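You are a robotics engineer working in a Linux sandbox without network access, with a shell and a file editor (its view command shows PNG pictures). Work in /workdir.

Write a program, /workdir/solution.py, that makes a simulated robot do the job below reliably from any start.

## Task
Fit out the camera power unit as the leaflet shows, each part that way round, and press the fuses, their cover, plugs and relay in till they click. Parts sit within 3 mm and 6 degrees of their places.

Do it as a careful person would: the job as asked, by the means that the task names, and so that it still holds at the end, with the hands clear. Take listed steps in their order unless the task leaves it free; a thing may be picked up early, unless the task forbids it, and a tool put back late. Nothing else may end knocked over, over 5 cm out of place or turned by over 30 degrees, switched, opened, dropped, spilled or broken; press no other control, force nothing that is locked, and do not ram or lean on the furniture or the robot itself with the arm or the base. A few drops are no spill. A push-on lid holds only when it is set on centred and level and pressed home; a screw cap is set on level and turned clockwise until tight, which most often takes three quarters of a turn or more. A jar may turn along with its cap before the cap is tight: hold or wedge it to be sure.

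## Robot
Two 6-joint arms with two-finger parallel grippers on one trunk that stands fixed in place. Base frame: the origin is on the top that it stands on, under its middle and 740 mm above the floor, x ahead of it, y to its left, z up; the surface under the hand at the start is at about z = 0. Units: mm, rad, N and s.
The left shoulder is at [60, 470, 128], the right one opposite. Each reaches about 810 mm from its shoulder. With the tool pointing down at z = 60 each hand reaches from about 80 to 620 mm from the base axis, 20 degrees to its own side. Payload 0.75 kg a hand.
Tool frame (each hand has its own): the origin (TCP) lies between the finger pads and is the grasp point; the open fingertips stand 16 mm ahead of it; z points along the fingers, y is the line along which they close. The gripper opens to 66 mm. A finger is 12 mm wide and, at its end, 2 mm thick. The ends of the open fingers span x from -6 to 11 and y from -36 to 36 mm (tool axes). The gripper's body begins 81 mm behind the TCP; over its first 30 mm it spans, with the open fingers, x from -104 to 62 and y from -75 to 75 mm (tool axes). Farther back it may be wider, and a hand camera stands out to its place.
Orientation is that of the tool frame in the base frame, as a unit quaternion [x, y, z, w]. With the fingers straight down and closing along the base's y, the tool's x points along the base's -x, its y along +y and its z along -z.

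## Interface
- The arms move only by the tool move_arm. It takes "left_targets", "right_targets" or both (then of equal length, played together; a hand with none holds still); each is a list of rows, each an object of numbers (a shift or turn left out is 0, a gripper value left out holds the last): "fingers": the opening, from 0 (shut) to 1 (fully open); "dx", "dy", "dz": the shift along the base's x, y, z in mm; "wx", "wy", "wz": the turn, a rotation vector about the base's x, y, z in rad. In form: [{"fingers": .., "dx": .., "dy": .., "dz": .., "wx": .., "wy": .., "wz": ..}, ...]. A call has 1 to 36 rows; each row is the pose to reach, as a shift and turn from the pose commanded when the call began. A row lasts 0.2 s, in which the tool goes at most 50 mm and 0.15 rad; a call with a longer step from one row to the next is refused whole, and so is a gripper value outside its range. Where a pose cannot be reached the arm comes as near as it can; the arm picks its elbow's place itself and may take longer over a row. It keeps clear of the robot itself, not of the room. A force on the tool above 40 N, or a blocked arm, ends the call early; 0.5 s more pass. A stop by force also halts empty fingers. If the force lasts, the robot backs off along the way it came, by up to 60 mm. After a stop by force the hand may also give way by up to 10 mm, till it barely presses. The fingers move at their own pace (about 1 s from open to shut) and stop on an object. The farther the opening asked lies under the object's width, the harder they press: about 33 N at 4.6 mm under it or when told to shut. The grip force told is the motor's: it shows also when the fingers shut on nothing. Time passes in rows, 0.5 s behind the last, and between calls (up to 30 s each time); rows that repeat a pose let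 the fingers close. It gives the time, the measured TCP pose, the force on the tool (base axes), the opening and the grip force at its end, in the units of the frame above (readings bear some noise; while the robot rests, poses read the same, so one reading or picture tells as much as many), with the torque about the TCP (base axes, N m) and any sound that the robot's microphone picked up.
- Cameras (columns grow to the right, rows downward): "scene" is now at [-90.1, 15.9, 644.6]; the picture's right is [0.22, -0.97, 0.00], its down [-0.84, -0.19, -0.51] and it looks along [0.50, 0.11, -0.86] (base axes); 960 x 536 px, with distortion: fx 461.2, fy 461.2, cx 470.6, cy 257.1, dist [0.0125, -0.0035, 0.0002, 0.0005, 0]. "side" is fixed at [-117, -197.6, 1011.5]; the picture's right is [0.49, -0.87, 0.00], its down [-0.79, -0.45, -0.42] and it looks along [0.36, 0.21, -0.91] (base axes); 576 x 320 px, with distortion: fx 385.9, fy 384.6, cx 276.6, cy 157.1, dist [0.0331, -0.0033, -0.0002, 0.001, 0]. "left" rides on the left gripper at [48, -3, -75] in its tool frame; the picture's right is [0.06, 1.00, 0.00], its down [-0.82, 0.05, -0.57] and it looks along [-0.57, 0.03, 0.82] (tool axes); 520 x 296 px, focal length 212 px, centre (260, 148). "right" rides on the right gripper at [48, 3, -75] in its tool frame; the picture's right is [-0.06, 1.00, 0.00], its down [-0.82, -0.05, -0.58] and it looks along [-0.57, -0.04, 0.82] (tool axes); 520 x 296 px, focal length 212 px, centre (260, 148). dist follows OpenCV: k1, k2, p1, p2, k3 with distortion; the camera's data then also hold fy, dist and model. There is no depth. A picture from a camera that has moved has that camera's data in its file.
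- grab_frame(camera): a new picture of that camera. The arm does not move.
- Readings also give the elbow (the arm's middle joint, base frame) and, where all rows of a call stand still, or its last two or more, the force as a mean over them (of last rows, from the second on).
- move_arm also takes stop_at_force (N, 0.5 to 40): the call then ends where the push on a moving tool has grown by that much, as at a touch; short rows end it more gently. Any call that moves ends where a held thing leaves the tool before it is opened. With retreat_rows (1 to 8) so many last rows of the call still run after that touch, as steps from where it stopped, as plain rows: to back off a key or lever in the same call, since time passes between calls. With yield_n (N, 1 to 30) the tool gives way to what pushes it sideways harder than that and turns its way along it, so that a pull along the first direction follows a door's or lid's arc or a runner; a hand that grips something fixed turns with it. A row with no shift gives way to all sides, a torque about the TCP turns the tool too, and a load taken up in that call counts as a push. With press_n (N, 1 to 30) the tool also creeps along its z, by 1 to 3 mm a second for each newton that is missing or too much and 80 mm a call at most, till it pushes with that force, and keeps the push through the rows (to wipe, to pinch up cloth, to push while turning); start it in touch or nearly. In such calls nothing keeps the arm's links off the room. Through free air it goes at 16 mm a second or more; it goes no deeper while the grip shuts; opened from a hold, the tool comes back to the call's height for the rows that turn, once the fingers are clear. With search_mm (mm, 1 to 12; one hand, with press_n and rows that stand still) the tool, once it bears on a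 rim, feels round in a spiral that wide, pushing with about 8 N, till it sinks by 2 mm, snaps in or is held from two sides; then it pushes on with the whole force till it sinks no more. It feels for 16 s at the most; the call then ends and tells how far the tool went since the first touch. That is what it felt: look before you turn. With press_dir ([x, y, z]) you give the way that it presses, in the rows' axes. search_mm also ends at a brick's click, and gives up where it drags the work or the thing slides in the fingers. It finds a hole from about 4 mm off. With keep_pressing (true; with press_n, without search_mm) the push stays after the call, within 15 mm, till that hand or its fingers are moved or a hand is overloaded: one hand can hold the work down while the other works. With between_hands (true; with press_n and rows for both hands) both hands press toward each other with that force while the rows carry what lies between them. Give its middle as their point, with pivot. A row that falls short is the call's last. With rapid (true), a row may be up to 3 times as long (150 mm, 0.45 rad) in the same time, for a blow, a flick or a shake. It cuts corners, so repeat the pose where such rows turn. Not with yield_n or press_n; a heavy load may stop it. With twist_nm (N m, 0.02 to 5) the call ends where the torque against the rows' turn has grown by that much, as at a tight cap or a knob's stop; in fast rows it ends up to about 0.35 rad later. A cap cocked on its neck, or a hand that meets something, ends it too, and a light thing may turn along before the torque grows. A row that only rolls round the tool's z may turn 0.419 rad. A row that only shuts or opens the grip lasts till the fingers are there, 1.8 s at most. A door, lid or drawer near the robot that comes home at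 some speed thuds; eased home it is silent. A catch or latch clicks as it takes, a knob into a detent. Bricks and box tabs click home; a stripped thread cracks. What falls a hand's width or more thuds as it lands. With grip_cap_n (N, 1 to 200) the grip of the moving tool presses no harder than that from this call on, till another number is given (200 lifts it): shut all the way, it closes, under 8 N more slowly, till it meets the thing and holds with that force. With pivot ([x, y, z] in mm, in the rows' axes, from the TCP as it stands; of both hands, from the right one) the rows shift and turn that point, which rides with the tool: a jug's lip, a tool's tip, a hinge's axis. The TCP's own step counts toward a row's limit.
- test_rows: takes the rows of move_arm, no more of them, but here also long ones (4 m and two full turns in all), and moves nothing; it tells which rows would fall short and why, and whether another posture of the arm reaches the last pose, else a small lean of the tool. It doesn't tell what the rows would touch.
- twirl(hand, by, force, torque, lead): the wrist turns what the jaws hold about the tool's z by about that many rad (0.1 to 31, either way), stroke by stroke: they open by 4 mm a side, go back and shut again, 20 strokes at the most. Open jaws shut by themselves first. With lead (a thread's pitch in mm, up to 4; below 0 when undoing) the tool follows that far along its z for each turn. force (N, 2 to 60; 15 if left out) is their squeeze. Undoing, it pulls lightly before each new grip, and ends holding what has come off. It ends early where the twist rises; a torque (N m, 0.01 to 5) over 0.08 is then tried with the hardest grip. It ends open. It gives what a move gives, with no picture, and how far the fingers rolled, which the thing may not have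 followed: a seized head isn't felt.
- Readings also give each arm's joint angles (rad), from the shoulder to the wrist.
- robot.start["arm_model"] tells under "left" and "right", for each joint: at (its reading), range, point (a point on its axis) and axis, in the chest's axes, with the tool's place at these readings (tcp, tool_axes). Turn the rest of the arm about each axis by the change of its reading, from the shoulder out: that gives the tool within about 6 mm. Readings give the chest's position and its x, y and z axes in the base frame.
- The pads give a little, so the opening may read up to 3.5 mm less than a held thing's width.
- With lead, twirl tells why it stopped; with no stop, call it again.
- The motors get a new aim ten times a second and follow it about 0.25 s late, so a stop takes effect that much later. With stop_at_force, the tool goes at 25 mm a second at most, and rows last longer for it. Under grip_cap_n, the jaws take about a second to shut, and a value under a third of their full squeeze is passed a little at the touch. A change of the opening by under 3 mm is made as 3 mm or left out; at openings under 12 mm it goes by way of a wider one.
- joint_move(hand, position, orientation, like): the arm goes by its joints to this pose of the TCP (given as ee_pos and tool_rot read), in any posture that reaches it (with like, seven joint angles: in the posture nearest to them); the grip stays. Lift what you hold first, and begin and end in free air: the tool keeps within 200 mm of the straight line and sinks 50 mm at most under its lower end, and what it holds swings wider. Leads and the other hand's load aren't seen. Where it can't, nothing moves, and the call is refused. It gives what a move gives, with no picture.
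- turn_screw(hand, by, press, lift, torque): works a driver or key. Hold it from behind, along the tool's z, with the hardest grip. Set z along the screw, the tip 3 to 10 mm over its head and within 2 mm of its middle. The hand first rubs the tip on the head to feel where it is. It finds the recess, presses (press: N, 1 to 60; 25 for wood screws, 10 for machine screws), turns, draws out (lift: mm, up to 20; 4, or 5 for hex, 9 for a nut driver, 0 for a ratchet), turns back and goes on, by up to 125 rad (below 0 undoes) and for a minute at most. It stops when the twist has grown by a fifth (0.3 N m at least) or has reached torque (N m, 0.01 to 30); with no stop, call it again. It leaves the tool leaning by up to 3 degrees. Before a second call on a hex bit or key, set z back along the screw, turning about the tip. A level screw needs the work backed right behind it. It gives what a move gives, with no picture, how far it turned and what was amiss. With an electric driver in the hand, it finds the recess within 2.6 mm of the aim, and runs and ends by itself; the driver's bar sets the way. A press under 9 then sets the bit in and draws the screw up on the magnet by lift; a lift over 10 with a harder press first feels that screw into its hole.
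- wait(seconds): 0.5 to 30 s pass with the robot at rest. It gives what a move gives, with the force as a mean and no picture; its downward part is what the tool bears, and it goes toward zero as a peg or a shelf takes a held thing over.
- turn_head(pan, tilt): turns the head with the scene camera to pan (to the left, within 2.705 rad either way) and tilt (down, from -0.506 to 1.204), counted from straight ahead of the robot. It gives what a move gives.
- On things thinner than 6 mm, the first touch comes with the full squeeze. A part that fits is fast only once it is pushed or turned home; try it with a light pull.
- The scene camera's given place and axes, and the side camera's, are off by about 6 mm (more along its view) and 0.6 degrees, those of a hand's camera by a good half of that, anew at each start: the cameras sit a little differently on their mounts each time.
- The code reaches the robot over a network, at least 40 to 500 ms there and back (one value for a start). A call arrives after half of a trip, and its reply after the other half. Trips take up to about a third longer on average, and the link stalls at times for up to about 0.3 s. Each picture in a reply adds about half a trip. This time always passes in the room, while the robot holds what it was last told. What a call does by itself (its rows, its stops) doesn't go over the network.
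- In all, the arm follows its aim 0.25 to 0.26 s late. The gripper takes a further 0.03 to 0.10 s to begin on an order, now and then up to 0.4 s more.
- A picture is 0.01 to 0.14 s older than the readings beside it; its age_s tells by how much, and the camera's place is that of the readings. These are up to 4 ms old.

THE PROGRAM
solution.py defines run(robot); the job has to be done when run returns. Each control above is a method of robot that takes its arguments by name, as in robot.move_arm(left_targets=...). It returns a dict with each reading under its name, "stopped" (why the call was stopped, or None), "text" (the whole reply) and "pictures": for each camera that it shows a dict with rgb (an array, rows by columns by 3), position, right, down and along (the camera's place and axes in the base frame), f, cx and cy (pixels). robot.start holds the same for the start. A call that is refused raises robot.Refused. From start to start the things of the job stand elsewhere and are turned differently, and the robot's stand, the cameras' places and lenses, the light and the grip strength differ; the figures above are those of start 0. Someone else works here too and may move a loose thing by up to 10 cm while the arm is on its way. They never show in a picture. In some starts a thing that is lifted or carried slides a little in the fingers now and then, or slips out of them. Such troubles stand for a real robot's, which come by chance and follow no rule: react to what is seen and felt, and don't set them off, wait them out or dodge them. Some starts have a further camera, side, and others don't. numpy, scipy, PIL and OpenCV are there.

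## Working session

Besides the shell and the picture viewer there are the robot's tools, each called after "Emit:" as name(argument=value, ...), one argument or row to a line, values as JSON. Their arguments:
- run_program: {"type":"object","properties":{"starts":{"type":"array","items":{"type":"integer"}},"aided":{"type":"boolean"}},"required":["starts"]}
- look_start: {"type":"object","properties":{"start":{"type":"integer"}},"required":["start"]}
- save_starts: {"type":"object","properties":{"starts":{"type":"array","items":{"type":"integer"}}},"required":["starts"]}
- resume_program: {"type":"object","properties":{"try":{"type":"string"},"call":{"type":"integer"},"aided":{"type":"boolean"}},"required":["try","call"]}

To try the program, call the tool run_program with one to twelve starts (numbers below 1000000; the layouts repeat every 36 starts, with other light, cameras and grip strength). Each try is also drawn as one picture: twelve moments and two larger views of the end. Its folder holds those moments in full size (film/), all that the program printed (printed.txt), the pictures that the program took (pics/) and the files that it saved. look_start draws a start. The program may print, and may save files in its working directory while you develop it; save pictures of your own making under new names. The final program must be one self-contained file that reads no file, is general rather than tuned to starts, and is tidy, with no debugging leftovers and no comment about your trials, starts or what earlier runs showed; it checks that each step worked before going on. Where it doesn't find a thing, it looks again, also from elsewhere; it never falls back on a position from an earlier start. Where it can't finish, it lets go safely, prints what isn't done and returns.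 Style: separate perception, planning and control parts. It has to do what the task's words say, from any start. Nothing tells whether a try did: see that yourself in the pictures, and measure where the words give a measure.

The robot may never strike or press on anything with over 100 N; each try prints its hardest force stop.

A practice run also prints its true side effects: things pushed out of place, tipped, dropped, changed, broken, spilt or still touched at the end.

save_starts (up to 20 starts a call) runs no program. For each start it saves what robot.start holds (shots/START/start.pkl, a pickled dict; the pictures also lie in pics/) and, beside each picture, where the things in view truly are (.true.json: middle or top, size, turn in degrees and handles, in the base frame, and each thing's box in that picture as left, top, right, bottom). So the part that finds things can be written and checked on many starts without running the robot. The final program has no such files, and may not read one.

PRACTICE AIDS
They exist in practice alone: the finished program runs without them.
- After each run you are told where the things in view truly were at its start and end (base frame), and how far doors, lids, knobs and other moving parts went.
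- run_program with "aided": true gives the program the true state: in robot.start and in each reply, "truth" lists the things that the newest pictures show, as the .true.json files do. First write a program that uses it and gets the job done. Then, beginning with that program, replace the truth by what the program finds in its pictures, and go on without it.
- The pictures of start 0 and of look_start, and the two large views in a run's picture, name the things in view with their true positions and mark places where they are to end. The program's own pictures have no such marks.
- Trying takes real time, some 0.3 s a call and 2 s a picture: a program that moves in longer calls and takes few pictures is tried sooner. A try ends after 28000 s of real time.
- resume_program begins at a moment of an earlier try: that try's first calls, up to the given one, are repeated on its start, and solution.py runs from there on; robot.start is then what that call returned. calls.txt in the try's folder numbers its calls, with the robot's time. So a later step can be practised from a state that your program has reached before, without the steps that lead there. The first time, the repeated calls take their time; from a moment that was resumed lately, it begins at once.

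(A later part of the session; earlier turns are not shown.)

```bash
cd /workdir; dev/tr.sh runs/039_start114 1 4000 170 | awk '$2>=834 && $2<=1025' | grep -v 'spotted\|chassis\|held\|push\|CHECK\|arrivals\|neighbour' | head -70; echo; dev/tr.sh runs/039_start115 1 4000 170 | awk '$2>=594 && $2<=740' | grep -v 'spotted\|chassis\|held\|push\|CHECK\|arrivals\|neighbour' | head -60; grep -n "CHASSIS *=" -A22 src/30_shapes.py
```

```text
2059 834 200 DROP plug [-78.7 27.7 53.8]
2059 834 200 TROUBLE test drop
2061 836 200 lost [230.6 123.2 55.4] False
2094 851 202 fallen plug score 0.68 tint 0.9 [223.3 107.9 19.6] [0.8 0.6 0] was [224.7 106.8 17.3]
2095 851 205 pick plug left cost 8.2 gap 23.5 depth 10.5 width 15.5 [-0.4 0.6 -0.7] staged
2100 853 205 above 0.69 [-0.9 0 0.2 1.3 -1.1 1.4] ev 0.66
2105 856 206 down -0.7 [7 0.3 10.2 -0.7 -1.2 0.5] [19.2 -20.4 22.9]
2105 856 206 TROUBLE the fingers do not get down beside it
2143 871 208 fallen plug score 0.7 tint 0.93 [223.1 107.7 20] [-0.8 -0.5 0] was [223.8 105.8 17]
2144 871 211 pick plug left cost 6.07 gap 20.5 depth 10.5 width 15.5 [-0.5 0.1 -0.8] staged
2153 873 211 above 0.72 [0.2 -0.3 -0.3 0.2 -0.4 0.4] ev 0.6
2158 875 212 down 2.5 [7 -1 10.9 -0.8 -0.5 0.2] [7.8 -0.6 19]
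2158 875 212 TROUBLE the fingers do not get down beside it
2190 889 214 fallen plug score 0.61 tint 0.89 [223.3 107.4 19.4] [-0.8 -0.5 0] was [223.5 105.8 17.4]
2194 889 217 shove plug left [-0.7 -54 0] cost 6.47 [0 0 -1]
2201 891 217 shoved (0, 0, (15.282029980504706)) [0.3 0.4 -1 0 0.3 0] [-0.2 -1.1 6.4]
2202 892 217 shoved (0, 0, 2) [-0.4 -0.6 0.4 -0.3 -0.1 0] [1.6 -1.7 6.4]
2203 893 217 shoved [0 0 0] [-0.6 0.3 -0.4 0 0.1 0] [-6.9 11.7 1.7]
2204 894 217 shoved [-0.1 -10.8 0] [-0.2 1 -0.3 0 0 0] [-5.6 13.6 0]
2205 895 217 shoved [-0.3 -21.6 0] [-1.1 1 0.4 0 0 0] [-5.6 13.4 0.3]
2207 896 217 shoved [-0.4 -32.4 0] [-0.5 0.9 0.2 0 0 0] [-5 13.2 1.2]
2208 897 217 shoved [-0.6 -43.2 0] [-0.4 0.7 0.3 0 0 0] [-5.6 15 -0.1]
2210 898 217 shoved [-0.7 -54 0] [-0.4 0.9 0.9 0.1 0.1 -0.1] [-5.7 13.7 -0.5]
2232 906 217 fallen plug score 0.76 tint 0.92 [220.8 60.7 15.9] [1 0 0] was [222.7 58.3 19.4]
2232 906 220 pick plug left cost 2.15 gap 29.5 depth 10.5 width 15.5 [0 0.7 -0.7] 
2241 909 220 above 0.83 [-0.4 0.2 0.2 -0.8 -0.6 1] ev 0.49
2244 912 221 down -0.7 [0.1 0.6 -1.1 0.3 0.2 -0.1] [-7.9 24 1.8]
2249 913 221 shut 17.8 [-4.2 -0.6 -1.5 0.3 1 -0.7]
2251 915 221 TROUBLE the fingers did not shut on it as they should
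2287 929 223 fallen plug score 0.85 tint 0.96 [218.7 60.7 15.9] [1 0 0] was [219.4 57.9 17.3]
2290 929 226 pick plug left cost 2.16 gap 29.5 depth 10.5 width 15.5 [0 0.2 -1] staged
2298 931 226 above 0.96 [0 0.4 -0.1 -0.1 0 -0.1] ev 0.69
2301 934 227 down -0.7 [0 0.1 -0.6 -0.1 0 0.1] [1.1 -1.5 6.5]
2309 935 227 shut 17.8 [-2 -0.2 -1.7 -0.1 0.2 0.1]
2312 937 227 TROUBLE the fingers did not shut on it as they should
2346 949 229 fallen plug score 0.94 tint 0.98 [218.6 60.6 15.8] [-1 0 0] was [220.6 58 17.4]
2380 958 232 fallen plug score 0.61 tint 0.94 [218.4 61.1 15.8] [1 0 0] was [218.6 60.6 15.8]
2391 958 235 shove plug left [0.1 -34 0] cost 4.03 [0 0 -1]
2409 962 235 shoved (0, 0, (10.063117334996448)) [-0.8 0.5 0.6 0 -0.2 -0.1] [0.6 -0.9 6.2]
2410 963 235 shoved (0, 0, 2) [1.3 -0.4 0.2 -0.1 -0.2 -0.2] [-1 -1.5 7]
2410 964 235 shoved [0 0 0] [-0.1 -1.1 0.4 -0.3 -0.2 -0.2] [2.1 -1.6 5.5]
2412 965 235 shoved [0 -11.3 0] [-0.7 0.6 -0.3 0.1 -0.1 0.1] [-4.1 14.2 -0.1]
2414 966 235 shoved [0.1 -22.7 0] [-1.2 0.7 -0.8 0.3 0 0] [-4.9 15.1 0.5]
2416 967 235 shoved [0.1 -34 0] [-0.6 1.1 -0.6 0.3 0 0] [-5 15.7 0.7]
2438 975 235 fallen plug score 0.89 tint 0.98 [219.1 31.3 15.6] [-1 0 0] was [218.5 32.2 15.8]
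2440 975 238 pick plug left cost 2.6 gap 29.5 depth 6.83 width 15.5 [0 0 -1] staged
2449 977 238 above 0.83 [0.3 0 0 0.1 0 -0.2] ev 0.51
2451 980 239 down -0.7 [0.2 0.2 -1.4 0.1 -0.1 0.1] [0.1 -2 6.7]
2459 981 239 shut 17.8 [-3 -0.6 -1.7 0.2 0.2 -0.5]
2461 983 239 TROUBLE the fingers did not shut on it as they should
2497 996 241 fallen plug score 0.83 tint 0.99 [218.2 30.9 15.8] [-1 0 0.1] was [220.2 29.4 17.3]
2500 996 244 pick plug left cost 2.15 gap 29.5 depth 10.5 width 15.5 [0 0.2 -1] staged
2506 998 244 above 1.0 [0.4 0.2 0.1 0.2 -0.1 -0.4] ev 0.68
2508 1001 245 down -0.7 [-0.1 -0.6 -0.1 0 -0.1 -0.1] [-1.8 4.2 4.1]
2515 1002 245 shut 17.8 [-2.4 -1.6 -0.3 -0.1 0.3 -0.1]
2518 1004 245 TROUBLE the fingers did not shut on it as they should
2554 1016 247 fallen plug score 0.76 tint 0.94 [218 31.4 16] [1 0 0] was [220 29.3 17.4]
2585 1024 250 fallen plug score 0.63 tint 0.95 [218.5 31.2 15.7] [1 0 0] was [218 31.4 16]
2588 1024 253 shove plug left [0.1 19 0] cost 1.21 [0 0 -1]

2088 594 161 DROP pink fuse [-76.8 30.1 52.5]
2088 594 161 TROUBLE test drop
2089 596 161 lost [239 131.4 52.5] False
2119 609 163 fallen pink fuse score 1.13 tint 0.68 [232.1 191.4 12.6] [-1 0 0] was [232.2 189.2 16.4]
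2120 609 166 pick pink fuse left cost 4.33 gap 33.0 depth 4.7 width 19.0 [0 0 -1] staged
2127 612 166 above 0.9 [0.3 0.1 -0.1 0.4 0 0.3] ev 0.58
2130 614 167 down 2.5 [0.1 -0.4 9.8 -0.4 -0.3 0.3] [-2.9 3 27.3]
2130 614 167 TROUBLE the fingers do not get down beside it
2164 627 169 fallen pink fuse score 1.04 tint 0.65 [232.3 191.3 12.6] [-1 0 0] was [232.3 189.2 16.5]
2164 627 172 pick pink fuse left cost 4.13 gap 33.0 depth 4.7 width 19.0 [0 0 -1] staged
2169 629 172 above 0.86 [0.1 0 -0.2 -0.1 0.1 -0.2] ev 0.56
2172 631 173 down 2.5 [0 -0.5 9.6 -0.4 -0.2 0.4] [-2.9 0.8 32]
2172 631 173 TROUBLE the fingers do not get down beside it
2207 645 175 fallen pink fuse score 1.0 tint 0.39 [232.5 191.4 12.4] [1 0 0] was [233.6 189.5 16.4]
2210 645 178 shove pink fuse left [-2.5 -53.9 0] cost 4.98 [0 0 -1]
2218 647 178 shoved (0, 0, (5.872106791359519)) [-1.8 1.1 -2.6 0.4 0.1 -0.4] [0.9 -3.5 6.7]
2219 648 178 shoved (0, 0, 2) [0.8 -0.4 0.6 -0.1 0.1 0] [-7.7 9.6 1.3]
2219 649 178 shoved [0 0 0] [0.4 0.9 -0.3 0 0.1 0] [2.7 -4.3 6.5]
2220 650 178 shoved [-0.5 -10.8 0] [-0.2 1 0.1 0.5 0.3 0] [-6.6 12.2 -1.4]
2222 651 178 shoved [-1 -21.6 0] [1.2 0.7 -0.7 -0.1 0.1 -0.1] [-6.8 12 1.4]
2223 652 178 shoved [-1.5 -32.4 0] [0.7 1.8 0.3 0.1 0.1 0.2] [-6.1 11.8 -0.7]
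2225 653 178 shoved [-2 -43.2 0] [0 1.3 0.8 0.2 0.2 -0.1] [-6.1 13.6 -0.6]
2226 654 178 shoved [-2.5 -53.9 0] [-0.1 1.8 0.9 0.3 0.2 0.1] [-6.3 13.6 -0.1]
2240 662 178 fallen pink fuse score 1.17 tint 0.7 [231.5 150.2 12.7] [-1 0 0] was [230.3 143.3 12.4]
2241 662 181 pick pink fuse left cost 3.54 gap 33.0 depth 4.7 width 19.0 [0 0.3 -1] staged
2245 664 181 above 0.95 [0.1 0.3 -0.2 -0.1 0 0.2] ev 0.61
2247 666 182 down 2.5 [-0.2 -0.3 7.5 -0.1 -0.1 0.4] [-0.9 -5.9 16.2]
2247 666 182 TROUBLE the fingers do not get down beside it
2284 678 184 fallen pink fuse score 1.19 tint 0.68 [231.4 150.3 12.5] [1 0 0] was [233.7 148.5 16.5]
2285 678 187 pick pink fuse left cost 3.86 gap 33.0 depth 4.7 width 19.0 [0 0 -1] staged
2293 681 187 above 0.95 [0.3 0 0 0.4 0 0.1] ev 0.64
2298 683 188 down 2.5 [-0.3 -1.3 9.9 -0.3 -0.4 0.3] [2 -2.5 23.9]
2298 683 188 TROUBLE the fingers do not get down beside it
2334 695 190 fallen pink fuse score 1.25 tint 0.73 [231.5 150.2 12.5] [1 0 0] was [233.7 148.6 16.4]
2338 695 193 shove pink fuse left [-0.7 -19 0] cost 4.18 [0 0 -1]
2349 698 193 shoved (0, 0, (5.98535218980815)) [1.5 -2 2 -0.3 -0.2 -0.4] [0.6 -3.7 6.8]
2349 699 193 shoved (0, 0, 2) [0.3 0 -0.2 -0.2 0 0.2] [2.8 -2.9 6.1]
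2350 700 193 shoved [0 0 0] [0 -0.1 1.5 -0.2 0.1 -0.3] [-0.5 1.3 5.2]
2351 701 193 shoved [-0.3 -9.5 0] [0.3 3 0.1 0.1 0.3 0.2] [-6.2 13.8 -0.9]
2352 702 193 shoved [-0.7 -19 0] [0.5 2.2 0.6 0.1 0.4 0.1] [-5.5 13 -0.9]
2378 711 193 fallen pink fuse score 1.13 tint 0.62 [232.2 143.3 12.7] [-1 0 0] was [231 137.4 12.5]
2380 711 196 pick pink fuse left cost 5.17 gap 33.0 depth 4.7 width 19.0 [0 0 -1] staged
2391 714 196 above 0.93 [-0.1 0.1 -0.1 0.5 0.1 0.2] ev 0.65
2394 716 197 down 2.5 [0.2 0 9.7 -0.4 -0.2 0.2] [-5.1 8.9 18.1]
2394 716 197 TROUBLE the fingers do not get down beside it
2437 729 199 fallen pink fuse score 1.04 tint 0.52 [232 143.2 12.8] [1 0 0] was [233.2 140.5 16.4]
2438 729 202 pick pink fuse left cost 6.05 gap 33.0 depth 4.7 width 19.0 [0 0.8 -0.6] 
2451 733 202 above 0.95 [-0.4 0 -0.7 -0.3 -0.3 0.1] ev 0.64
2453 735 203 down 2.5 [1.9 0.8 8.4 0.5 -1.1 0.4] [0.6 1.5 15]
2453 735 203 TROUBLE the fingers do not get down beside it
```

```bash
cd /workdir; cat src/30_shapes.py | sed -n '95,250p'; cat dev/kv.py; ls runs/039_start114/keep | grep -v state | sed -n '215,232p'
```

```text
def chassis_shape():
    board = 10.5
    boxes = pocket(0, 0, 194, 244, 3, 0, 5.6, 18, (222, 220, 210)) + box(-41, 0, 97.6, 229.6, 9, board, BOARD_GREEN)
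    boxes += pocket(56.1, 60, 52.7, 99.6, 4.1, 5, 6.3, 16, BLACK) + pocket(56.1, -60, 43.6, 97.4, 4.1, 5, 6.3, 16, BLACK)
    boxes += pocket(-30, -76, 28.7, 28.7, 3.5, board, 13.0, 22.4, BLACK)
    boxes += box(-28, 40, 3, 126, board, 22.6, BLACK) + box(-4, 40, 3, 126, board, 22.6, BLACK)
    boxes += box(-16, 40, 21, 124, board, 12.6, (35, 35, 35))
    ends = [103.0] + [y + side for y in CHANNELS for side in (3.1, -3.1)] + [-23.0]
    for left, right in zip(ends[::2], ends[1::2]):
        boxes += box(-16, (left + right) / 2, 21, left - right, board, 22.6, BLACK)
    for y, colour in zip(CHANNELS, FUSE_COLOURS.values()):
        boxes += box(-42, y, 12.9, 22.9, board, board + 0.1, colour)
        boxes += pocket(-66, y, 9.8, 15.1, 2.6, board, 12.6, 20.6, (95, 195, 105))
    return Shape(boxes, 3.6)


def stand_shape():
    boxes = box(0, 0, 110, 160, 0, 6, WOOD)
    return Shape(boxes + box(-32, 0, 28, 151, 6, 15, GREY) + box(32, 0, 18, 151, 6, 12.8, GREY))


def fuse_shape(colour):
    boxes = box(0, 0, 5, 19, 6.5, 19, colour) + box(0, 0, 5.1, 3.4, 11.9, 17.5, np.add(colour, WHITE) / 2)
    for side in (-1, 1):
        boxes += box(0, 4.6 * side, 0.8, 5, 0, 6.5, STEEL) + box(0, 7.1 * side, 1.8, 2.3, 19, 19.1, STEEL)
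    return Shape(boxes, 2.0)


def plug_shape():
    boxes = box(0, 0, 12, 15.5, 8.3, 22.2, GREEN) + box(0, 0, 9, 13.7, 0, 8.3, GREEN)
    for y in (-3.9, 3.9):
        boxes += box(0, y, 4.6, 5, 22.2, 22.3, (30, 30, 30))
        boxes += box(-4, y, 2.5, 4.6, 22.2, 23, ORANGE) + box(4, y, 2.5, 4.6, 22.2, 23, ORANGE)
    return Shape(boxes, 2.0)


def relay_shape():
    boxes = box(0, 0, 28, 28, 0, 36, BLUE) + box(0, 0, 28.1, 28.1, 12.3, 13.1, (15, 20, 40))
    return Shape(boxes + box(0, 0, 12.6, 12.6, 36, 36.1, WHITE), 2.5)


def supply_shape(fine):
    boxes = box(-7.3, 0, 84, 51.4, 0, 33.4, WHITE) + box(42, 0, 15, 51.4, 0, 15, WHITE) + box(42.5, 0, 12, 42, 15, 25.5, ORANGE)
    if not fine:
        return Shape(boxes + box(-7.3, 0, 75, 43, 33.4, 33.5, (175, 175, 172)), shade=0.35)
    for row, column in np.ndindex(8, 14):
        boxes += box(-43.3 + 5.32 * column + 2.7 * (row % 2), 19.9 - 5.68 * row, 3.1, 3.1, 33.4, 33.5, (50, 50, 50))
    return Shape(boxes, shade=0.35)


def battery_shape():
    boxes = box(0, 0, 97, 43, 0, 52, BLACK) + box(0, -21.5, 80, 0.2, 10, 42, WHITE)
    boxes += box(0, 0, 97.1, 43.1, 43.8, 44.6, (15, 15, 15))
    for y, colour in ((-12, RED), (12, BLUE)):
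        boxes += box(39.5, y, 12.5, 14, 52, 52.2, colour)
    return Shape(boxes)


def cover_shape():
    return Shape(box(0, 0, 133, 34, 0, 28, (104, 122, 138)), shade=0.08)


def leaflet_shape():
    """The sheet with its title and its nine pictures; it stands upright here and faces -x."""
    boxes = box(30, 0, 60, 420, 0, 298, PAPER)
    for y, width, bottom, top, grey in ((45, 286, 276, 294, 150), (126, 77, 198, 238, 90), (-18, 87, 185, 223, 190),
                                        (-115, 85, 185, 227, 160), (128, 80, 110, 155, 190), (-5, 80, 110, 155, 190),
                                        (-138, 80, 110, 155, 190), (148, 95, 10, 73, 190), (-5, 100, 23, 80, 100),
                                        (-136, 82, 12, 81, 110)):
        boxes += box(0, y, 0.2, width, bottom, top, (grey, grey, grey))
    return Shape(boxes)


CHASSIS, STAND, LEAFLET = chassis_shape(), stand_shape(), leaflet_shape()
LEAFLET_LEAN = turn(1, 27 * DEG)


@dataclass(eq=False)
class Kind:
    """A kind of part. It stands on z = 0 of its own frame, and the first box of its shape is what is gripped.

    Counted from its seat, it first meets the chassis at the height `rim`, sinks to `entry` with no push, and
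    may be let go under `catch`. It is spotted by the colour of its marker box, and measured by its fine shape.
    A hollow part is clear, so that pictures don't tell its open side.
    """
    name: str
    shape: Shape
    ways_round: int
    grip_depth: float
    rim: float
    entry: float
    catch: float
    clicks: bool = True
    marker: int = 0
    fine: Shape = None
    hollow: bool = False

    def __post_init__(self):
        self.fine = self.fine or self.shape
        self.small, self.thin = self.shape.size.max() < 50, self.shape.size.min() < 8
        self.colour = np.linalg.solve(OPPONENT, self.shape.colours[self.marker])


@dataclass(eq=False)
class Thing:
    shape: Shape
    pose: np.ndarray = None
    doubt: float = 0.0

    @property
    def centre(self):
        return apply(self.pose, self.shape.centre)


@dataclass(eq=False)
class Part(Thing):
    kind: Kind = None
    seat: np.ndarray = None
    seated: bool = False
    clicked: bool = False
    done: bool = False
    tumbled: bool = False
    last_seen: np.ndarray = None
    table_before: np.ndarray = None
    laid: np.ndarray = field(default_factory=lambda: np.eye(4))
    failed_picks: list = field(default_factory=list)


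def parts_in_order():
    """The leaflet's steps: each part with its seat in the chassis."""
    def part(kind, x, y, z, degrees):
        return Part(kind.shape, kind=kind, seat=shift(x, y, z) @ turn(2, degrees * DEG))

    supply = Kind("supply", supply_shape(False), 1, 18.0, 10.0, 0.0, 3.5, False, 2, supply_shape(True))
    plug = Kind("plug", plug_shape(), 2, 10.5, 7.5, 3.0, 4.6)
    fuses = [Kind(f"{name} fuse", fuse_shape(colour), 2, 7.0, 10.0, 3.0, 5.5) for name, colour in FUSE_COLOURS.items()]
    return [part(supply, 56.1, 60, 6, 90),
            part(Kind("battery", battery_shape(), 1, 22.0, 10.0, 0.0, 3.5, False), 56.1, -60, 6, -90),
            *(part(fuse, -16, y, 12.6, 90) for fuse, y in zip(fuses, CHANNELS)),
            part(Kind("fuse cover", cover_shape(), 2, 14.0, 12.1, 3.0, 6.2, hollow=True), -16, 40, 10.5, 90),
            *(part(plug, -66, y, 12.6, 0) for y in CHANNELS),
            part(Kind("relay", relay_shape(), 4, 18.0, 9.4, 3.0, 5.2), -30, -76, 13.0, 0)]


def fixtures():
    """The robot's post and the feet of its arms."""
    post = Shape(box(0, 0, 94, 56, 0, 45, BLACK) + box(0, 0, 56, 94, 0, 45, BLACK) + box(0, 0, 78, 78, 0, 60, BLACK)
                 + box(0, 0, 56, 56, 60, 110, BLACK) + box(-18, 0, 76, 44, 110, 200, BLACK)
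                 + box(-55, 0, 90, 44, 200, 340, BLACK))
    foot = Shape(box(0, 0, 205, 100, 0, 22, BLACK) + box(0, 0, 100, 205, 0, 22, BLACK) + box(0, 0, 160, 160, 0, 22, BLACK)
                 + box(-30, 0, 180, 110, 22, 85, BLACK))
    return [Thing(post, np.eye(4), 3.0), Thing(foot, shift(60, 470), 3.0), Thing(foot, shift(60, -470), 3.0)]
"""kv.py run-dir span(0=whole) cols overlay numbers..."""
from lib import *
S=shapes(); run=sys.argv[1]; span=float(sys.argv[2]); ims=[]; lab=[]
for n in sys.argv[5:]:
    for f in sorted(glob.glob(f'{run}/keep/{int(n):03d}_*' if n.isdigit() else f'{run}/keep/*{n}*')):
        d=load(f); it=[(S[k],T) for k,T in d['items'] if T is not None]; ov=it if sys.argv[4]=='1' else []
        if span: ims.append(zoomed(d['p'],apply(it[0][1],it[0][0].centre),span,ov,120))
        else: ims.append(draw(d['p'],ov,1.5 if int(sys.argv[3])<3 else 1)[::-1,::-1].copy())
        lab.append(os.path.basename(f)[:-4])
mont(ims,int(sys.argv[3]),1,False,labels=lab)
215_look_plug.pkl
216_look_plug.pkl
217_look_plug.pkl
218_look_plug.pkl
219_look_plug.pkl
220_look_plug.pkl
221_above_plug.pkl
222_survey.pkl
223_survey.pkl
224_look_plug.pkl
225_look_plug.pkl
226_look_plug.pkl
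227_above_plug.pkl
228_survey.pkl
229_survey.pkl
230_look_plug.pkl
231_look_plug.pkl
232_look_plug.pkl
```

```bash
cd /workdir; OMP_NUM_THREADS=1 python3 dev/kv.py runs/039_start114 70 4 1 217 218 219 220 223 224 225 226; cp view/a.png view/b.png; OMP_NUM_THREADS=1 python3 dev/kv.py runs/039_start115 60 4 1 163 164 165 166 178 179 180 181
```

```text
Traceback (most recent call last):
  File "/workdir/dev/kv.py", line 7, in <module>
    if span: ims.append(zoomed(d['p'],apply(it[0][1],it[0][0].centre),span,ov,120))
                                            ~~^^^
IndexError: list index out of range
Traceback (most recent call last):
  File "/workdir/dev/kv.py", line 7, in <module>
    if span: ims.append(zoomed(d['p'],apply(it[0][1],it[0][0].centre),span,ov,120))
                                            ~~^^^
IndexError: list index out of range
```

View /workdir/view/b.png

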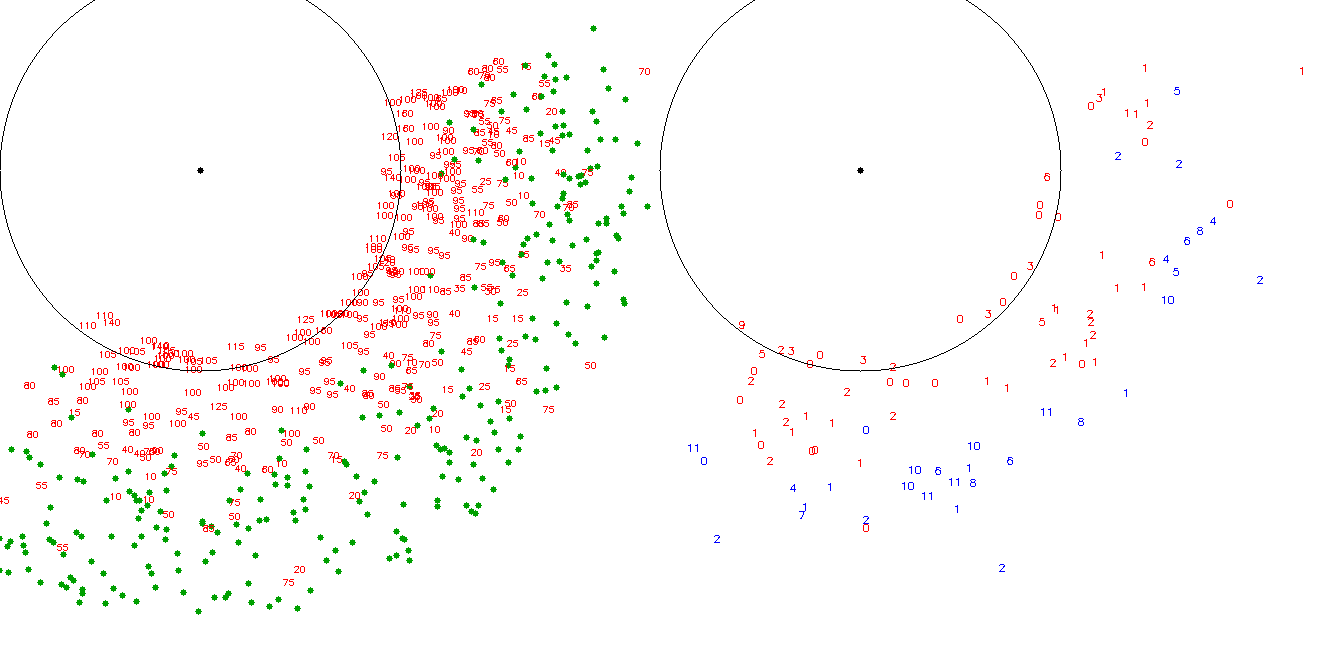

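View /workdir/view/a.png

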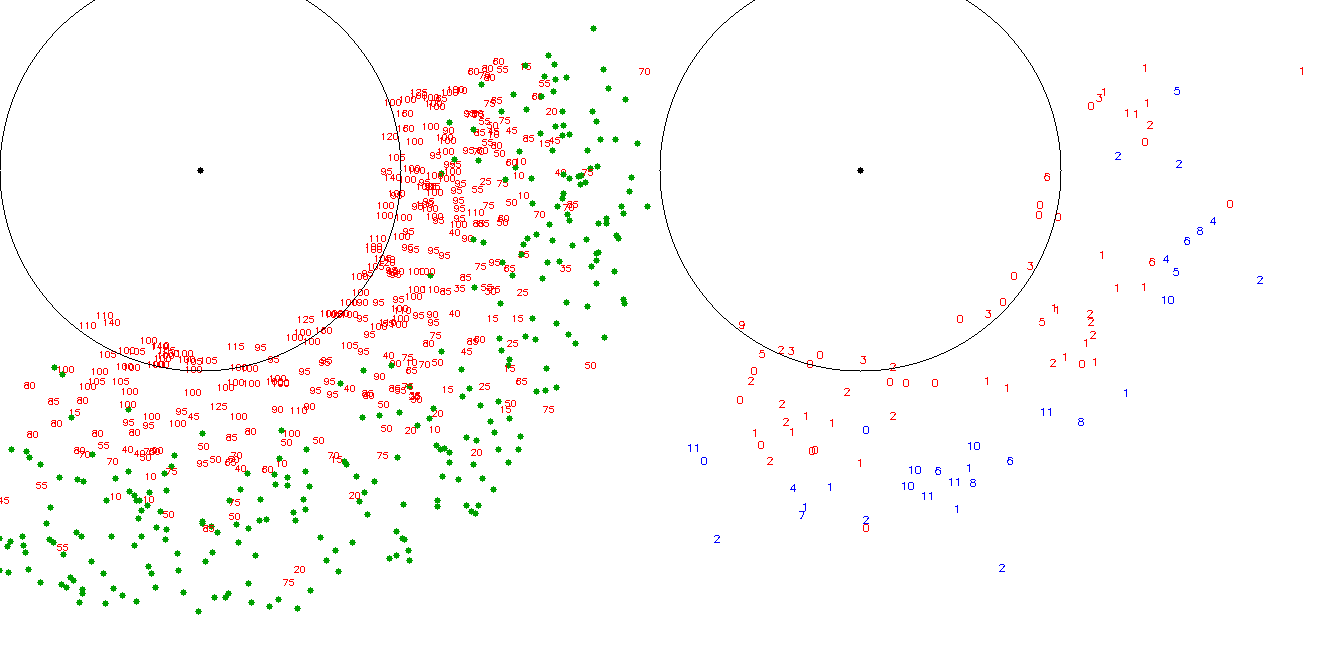

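```bash
cd /workdir; OMP_NUM_THREADS=1 python3 dev/kv.py runs/039_start114 70 4 1 218 219 220 221 224 225 226 227; cp view/a.png view/b.png; ls runs/039_start115/keep | grep 'pink' | sed -n '4,14p'; OMP_NUM_THREADS=1 python3 dev/kv.py runs/039_start115 60 4 1 164 165 166 167 179 180 181 182
```

```text
149_look_pink_fuse.pkl
150_above_pink_fuse.pkl
151_held_pink_fuse.pkl
152_held_pink_fuse.pkl
153_look_pink_fuse.pkl
154_look_pink_fuse.pkl
155_above_pink_fuse.pkl
156_held_pink_fuse.pkl
157_held_pink_fuse.pkl
158_look_pink_fuse.pkl
159_look_pink_fuse.pkl
```

View /workdir/view/b.png

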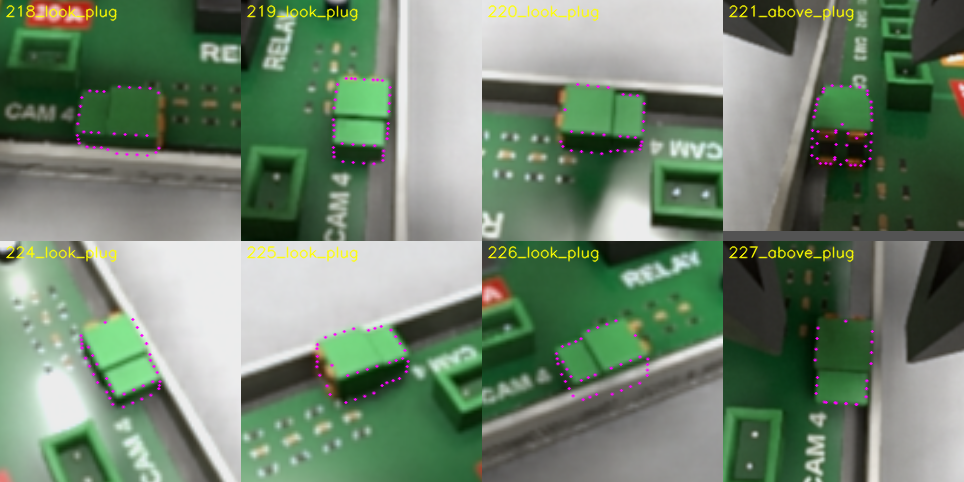

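View /workdir/view/a.png

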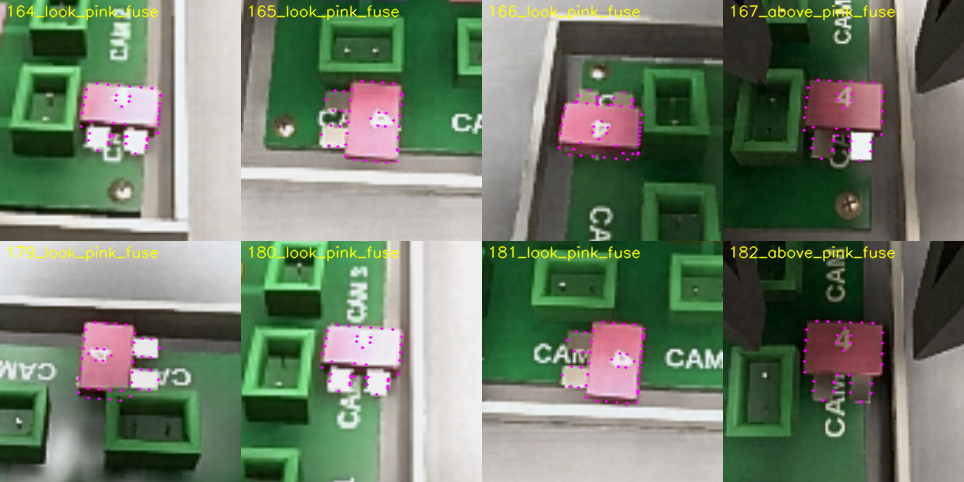

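```bash
cd /workdir; cat dev/x4.py; cat dev/feas.py | head -40; cat src/45_fallen.py | sed -n '1,136p'
```

```text
from p1 import *
def show(j,part):
    h=j.handling(part); t=time.time(); m=h.next_move(['left','right']); print('move',m and (m.side,round(m.cost,1),m.grip.depth,m.place is not None),round(time.time()-t,1))
    t=time.time(); s=h.best_shove(); print('shove',s and (s.side,s.step,round(s.cost,1),s.start[:3,2],apply(s.start,TIP)),round(time.time()-t,1))
if __name__=='__main__':
    j=job_at('runs/033_start67/keep/state_72.pkl'); part=j.scene.parts[1]
    part.pose=load('runs/033_start67/keep/017_look_battery.pkl')['items'][0][1]; part.doubt=0; print(part.centre); show(j,part)
    j=job_at('runs/033_start33/keep/state_46.pkl'); part=j.scene.parts[0]
    p=load('runs/033_start33/keep/011_survey.pkl')['p']; p.pose=inverse(j.scene.camera_step)@p.pose; j.scene.update(p)
    for t in j.scene.clutter: print(t.shape.size.round(), t.centre.round())
    part.pose=load('runs/033_start33/keep/012_look_supply.pkl')['items'][0][1]; part.doubt=0; show(j,part)
    for q in j.scene.parts[1:3]+j.scene.parts[-1:]: print(q.kind.name,q.centre); show(j,q)
"""feas.py seed starts... : offline planning of whole layouts from truth"""
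from lib import *
from truthlib import things as TT
NM={'supply':'supply module','battery':'backup battery','plug':'output plug','relay':'blue relay'}
VERBOSE[0]=False
def world(s,rng):
    T=TT(s); sc=Scene(); left=list(T); miss=[]
    g=lambda n: next((t for t in T if t['name']==n),None)
    ch=g('power unit chassis'); c=ch['centre'] if ch else {31:[263,150],33:[263,200]}.get(s,[313,200]) ; sc.chassis.pose=shift(c[0],c[1])
    t=g('fuse stand')
    if t: sc.scenery.append(Thing(STAND,shift(*t['centre'][:2])@turn(2,t['yaw']*DEG+np.pi/2),0))
    t=g('leaflet'); sc.scenery.append(Thing(LEAFLET,(shift(*t['centre'][:2])@turn(2,t['yaw']*DEG+np.pi/2)@shift(-96) if t else shift(c[0]+220,c[1]+30))@LEAFLET_LEAN,6))
    sc.scenery.append(Thing(Shape(box(0,0,170,160,0,8,WOOD)+box(0,0,148,138,8,32,WOOD)),shift(c[0]+25,c[1]-520),2))
    sc.scenery.append(Thing(Shape(box(300,50,1500,100,0,900,WHITE)),shift(0,c[1]+485),8))
    for p in sc.parts:
        t=next((t for t in left if t['name']==NM.get(p.kind.name,p.kind.name)),None)
        if t is None: miss.append(p.kind.name); continue
        left.remove(t); R=turn(2,t['yaw']*DEG)@(turn(1,t['tilt']*DEG) if p.kind.small else np.eye(4))
        if p.kind.name=='plug': R=turn(2,t['yaw']*DEG)@turn(0,t['tilt']*DEG)@turn(2,np.pi/2)
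        p.pose=shift(*t['centre'])@R@shift(*-p.shape.centre); p.doubt=2
        if t['tilt'] in (0,90) and t['centre'][2]<p.shape.size.min()/2+1.5: p.pose=shift(z=-apply(p.pose,p.shape.corners)[:,2].min())@p.pose
    pl={}
    for side in ('left','right'):
        k=Kinematics(side); k.errors=k.USUAL_ERRORS+np.r_[rng.normal(size=6)*[.015,.015,.015,.04,.03,.04],np.zeros(16)]; pl[side]=Planner(k,sc)
    return sc,pl,miss
def play(s,seed):
    sc,pl,miss=world(s,np.random.default_rng(seed*100+s)); out=[]; ch=sc.chassis.pose
    for p in sc.parts:
        if p.pose is not None:
            p.doubt=0; note=''; at=p.centre
            for k in range(5):
                t0=time.time(); m=Handling(pl,p,ch).next_move(['left','right']); t0=time.time()-t0; note+=' SLOW%d'%t0 if t0>12 else ''
                if m is None: note+=' NONE'; break
                P=pl[m.side]; vs=[v for f in (0,35) for v in P.views(p.centre,(145 if p.kind.small else 205)+f,(-10,0,15),14,[p])] or P.views(p.centre,(215 if p.kind.small else 275),(-25,0,25,45),8.,[p])
                spread=min((a.toward@b.toward for a in vs for b in vs),default=9)
                note+=' %s%.1f'%(m.side[0],m.cost)+(' NOVIEW' if not vs else ' NARROW' if spread>.93 else '')
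                if vs and P.route(vs[0].q,shift(z=m.grip.depth+14)@p.pose@m.grip.pose,hand_balls(66),5,34) is None: note+=' NOROUTE'
                if m.place is None: break
                p.pose=m.place
            else: note+=' LOOP'


def draw_all(picture, things, pixels):
    """The depths and colours that several things on the table would give these pixels."""
    depth = picture.pose[2, 3] / np.maximum(-picture.rays(pixels)[:, 2], 1e-3)
    colours = np.tile(OPPONENT @ TABLE, (len(pixels), 1))
    for thing in things:
        own_depth, own_colours = picture.render(thing.shape, thing.pose, pixels)
        nearer = own_depth < depth
        depth[nearer], colours[nearer] = own_depth[nearer], own_colours[nearer]
    return depth, colours


def edge_maps(colours, ways):
    """For each of so many ways across an edge, how clearly each pixel has such an edge: -1 to 1."""
    slopes = np.stack([cv2.Sobel(colours, cv2.CV_32F, *order, scale=0.2) for order in ((1, 0), (0, 1))], -1)
    across = np.array([cv2.GaussianBlur(np.sum((slopes @ (np.cos(angle), np.sin(angle))) ** 2, 2), (0, 0), 0.6)
                       for angle in np.arange(ways) * np.pi / ways])
    beside = np.roll(across, ways // 2, 0)
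    return ((across - beside) / (across + beside + 60)).astype("f4")


def colour_odds(tone, colours):
    """How well tones suit colours, with some room for the light and for anything else."""
    wanted = tones(colours)
    strength = np.linalg.norm(wanted[..., 1:], axis=-1)
    along = np.sum(tone[..., 1:] * unit(wanted[..., 1:] + 1e-6), -1)
    misses = ((tone[..., 0] - wanted[..., 0]) / 0.45) ** 2 + ((along - 0.85 * strength) / (0.3 * strength + 0.1)) ** 2
    misses += (np.sum(tone[..., 1:] ** 2, -1) - along ** 2) / (0.12 * strength + 0.1) ** 2
    return np.exp(-0.5 * misses) + 0.15


def widened(image):
    return cv2.dilate(image, np.ones((3, 3)))


class Closeup:
    """A picture round a place, as maps of what speaks for a part's edges and colours and isn't due to the known things."""

    WAYS, SIZE = 12, 36

    def __init__(self, picture, shape, point, reach, things):
        self.shape, self.point, self.scale = shape, point, self.SIZE / np.linalg.norm(shape.size)
        self.slide = int(1.5 * reach * self.scale)
        pixel, depth = picture.project(point)
        self.view = view = picture.crop(pixel, int(0.75 * self.SIZE) + self.slide, self.scale * depth / picture.focal)
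        depth, drawn = draw_all(view, things, np.indices(view.hidden.shape)[::-1].reshape(2, -1).T)
        self.depth = depth.reshape(view.hidden.shape)
        drawn = cv2.GaussianBlur(drawn.reshape(view.colours.shape).astype("f4"), (0, 0), 0.8)
        tone = tones(view.colours)
        tone[..., 0] -= np.median((tone - tones(drawn))[..., 0])
        in_view = cv2.dilate(view.hidden.astype("u1"), np.ones((5, 5))) == 0
        edges = edge_maps(view.colours, self.WAYS) * in_view
        edges -= 0.7 * np.clip(np.minimum([widened(way) for way in edge_maps(drawn, self.WAYS)], edges), 0, 1)
        self.palette = np.unique(np.vstack([shape.colours * (1 - shape.shade * share) for share in (0, 0.5, 1)]), axis=0)
        odds = np.array([colour_odds(tone, colour) for colour in self.palette]) / widened(colour_odds(tone, drawn))
        colours = (np.log(odds) * in_view / 2).astype("f4")
        wide = np.array([cv2.GaussianBlur(widened(way), (0, 0), 0.8) for way in edges])
        self.maps, self.rough_maps = np.concatenate([edges, colours]), np.concatenate([wide - wide.mean(), colours])

    def marks(self, pose):
        """The part at this pose as points of its edges and its faces: their maps, pixels, weights and depths."""
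        view, shape = self.view, self.shape
        points = apply(pose, shape.points)
        pixels, depth = view.project(points)
        tangents = view.project(points + shape.tangents @ pose[:3, :3].T)[0] - pixels
        normals, low, high = 0.4 * unit(tangents[:, ::-1] * [1, -1]), pixels.min(0), pixels.max(0)
        sides, side_colours = map(np.array, zip(*(view.render(shape, pose, pixels + gap) for gap in (normals, -normals))))
        shown = (sides.max(0) > depth - 0.5 - 2 / self.scale) & (sides.min(0) > depth - 4 / self.scale)
        shown &= (np.linalg.norm(side_colours[0] - side_colours[1], axis=1) > 9) | np.isinf(sides).any(0)
        ways = np.round(heading(normals[shown].T) / np.pi * self.WAYS).astype(int) % self.WAYS
        inside = np.mgrid[low[0] + 1:high[0]:2.0, low[1] + 1:high[1]:2.0].reshape(2, -1).T
        inner_depth, colours = view.render(shape, pose, inside)
        met = np.isfinite(inner_depth)
        shades = np.linalg.norm(colours[met, None] - self.palette, axis=2).argmin(1)
        weights = np.r_[np.linalg.norm(tangents[shown], axis=1) / (2 * self.SIZE), np.full(met.sum(), 10 / self.SIZE ** 2)]
        return (np.r_[ways, self.WAYS + shades], np.vstack([pixels[shown], inside[met]]), weights.astype("f4"),
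                np.r_[depth[shown], inner_depth[met]])

    def slides(self, shifts):
        """Which of the slides over the picture each shift of the part gives."""
        slides = self.view.project(self.point + shifts)[0] - self.view.project(self.point)[0]
        return np.clip(np.round(slides).astype(int) + self.slide, 0, 2 * self.slide) @ (1, 2 * self.slide + 1)

    def rough_scores(self, pose):
        """The score of the part at about this pose, for each slide over the picture."""
        maps, pixels, weights, _ = self.marks(pose)
        windows = np.lib.stride_tricks.sliding_window_view(self.rough_maps, (2 * self.slide + 1,) * 2, (1, 2))
        corners = np.clip(np.round(pixels).astype(int) - self.slide, 0, windows.shape[1] - 1)
        return weights @ windows[maps, corners[:, 1], corners[:, 0]].reshape(len(maps), -1)

    def score(self, pose):
        maps, pixels, weights, depth = self.marks(pose)
        size = len(self.depth)
        pixels = np.clip(pixels, 0, size - 1)
        shown = depth < self.depth[tuple(np.round(pixels).astype(int).T[::-1])] + 3
        return float(weights * shown @ self.view.sample(pixels + maps[:, None] * (0, size), self.maps.reshape(-1, size)))


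def tumbles(kind):
    """Turns, some 20 degrees apart, in which a part may have come to lie."""
    heights, rounds = np.linspace(-0.99, 0.99, 100), 2.4 * np.arange(100)
    ups = np.vstack([np.eye(3), -np.eye(3), np.c_[(np.sqrt(1 - heights ** 2) * [np.cos(rounds), np.sin(rounds)]).T, heights]])
    ups = ups[np.mod(heading(ups.T) + 0.01, 2 * np.pi) < 2 * np.pi / kind.ways_round]
    return [turn(2, yaw * DEG) @ laid(kind.shape, up) for up in ups for yaw in range(0, 360, 20)]


def recognise_fallen(pictures, part, things):
    """Finds a part that lies any way up, or leans, among known things; gives its pose or None."""
    kind, shape, point = part.kind, part.shape, part.centre
    reach = 13 + 0.15 * np.linalg.norm(shape.size)
    closeups = [Closeup(picture, shape, point, reach, things) for picture in pictures]
    steps = np.arange(-reach, reach, 1.2 / closeups[0].scale)
    shifts = np.stack(np.meshgrid(steps, steps, steps), -1).reshape(-1, 3)
    shifts = shifts[(np.linalg.norm(shifts, axis=1) < 1.25 * reach) & (shifts[:, 2] > 1 - point[2])]
    slides, guesses = [closeup.slides(shifts) for closeup in closeups], []
    for pose in tumbles(kind):
        pose = shift(*(point - apply(pose, shape.centre))) @ pose
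        scores = sum(closeup.rough_scores(pose)[chosen] for closeup, chosen in zip(closeups, slides))
        guesses.append((scores.max(), shift(*shifts[scores.argmax()]) @ pose))

    def judge(pose):
        prior = held_at(belief(2 / closeups[0].scale, 0.12), pose[:3, :3] @ shape.centre)
        pose = fit_edges(pictures, shape, pose, prior, (5, 4, 3, 2) if kind.small else (12, 9, 6, 4, 3, 2), edges_in_clutter).pose
        pose = fit_edges(pictures, shape, pose, prior, (2, 2), edges_as_seen).pose
        afloat = min(clearances(things, apply(pose, shape.points), np.zeros(len(shape.points))).min(), lowest_point(shape, pose))
        return np.mean([closeup.score(pose) for closeup in closeups]) - 0.04 * np.clip(abs(afloat) - 1.5, 0, 8), pose

    options = [judge(pose) for _, pose in sorted(guesses, key=lambda guess: -guess[0])[:16]]
    score, pose = max(options, key=lambda option: option[0])
    options = [(score, pose)] + [judge(pose @ half_turn(shape, axis)) for axis in range(3)]
    details = [0 if kind.thin else sum(likeness(picture, shape, pose) for picture in pictures) for _, pose in options]
    score, pose = options[int(np.argmax(np.add(details, [score for score, _ in options])))]
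    tint = np.mean([colour_match(picture, kind, pose) for picture in pictures])
    trace("fallen", kind.name, "score", score, "tint", tint, apply(pose, shape.centre), pose[2, :3], "was", point)  #dev
    return pose if score > (0.25 if kind.small else 0.18) and tint > 0.1 else None
```

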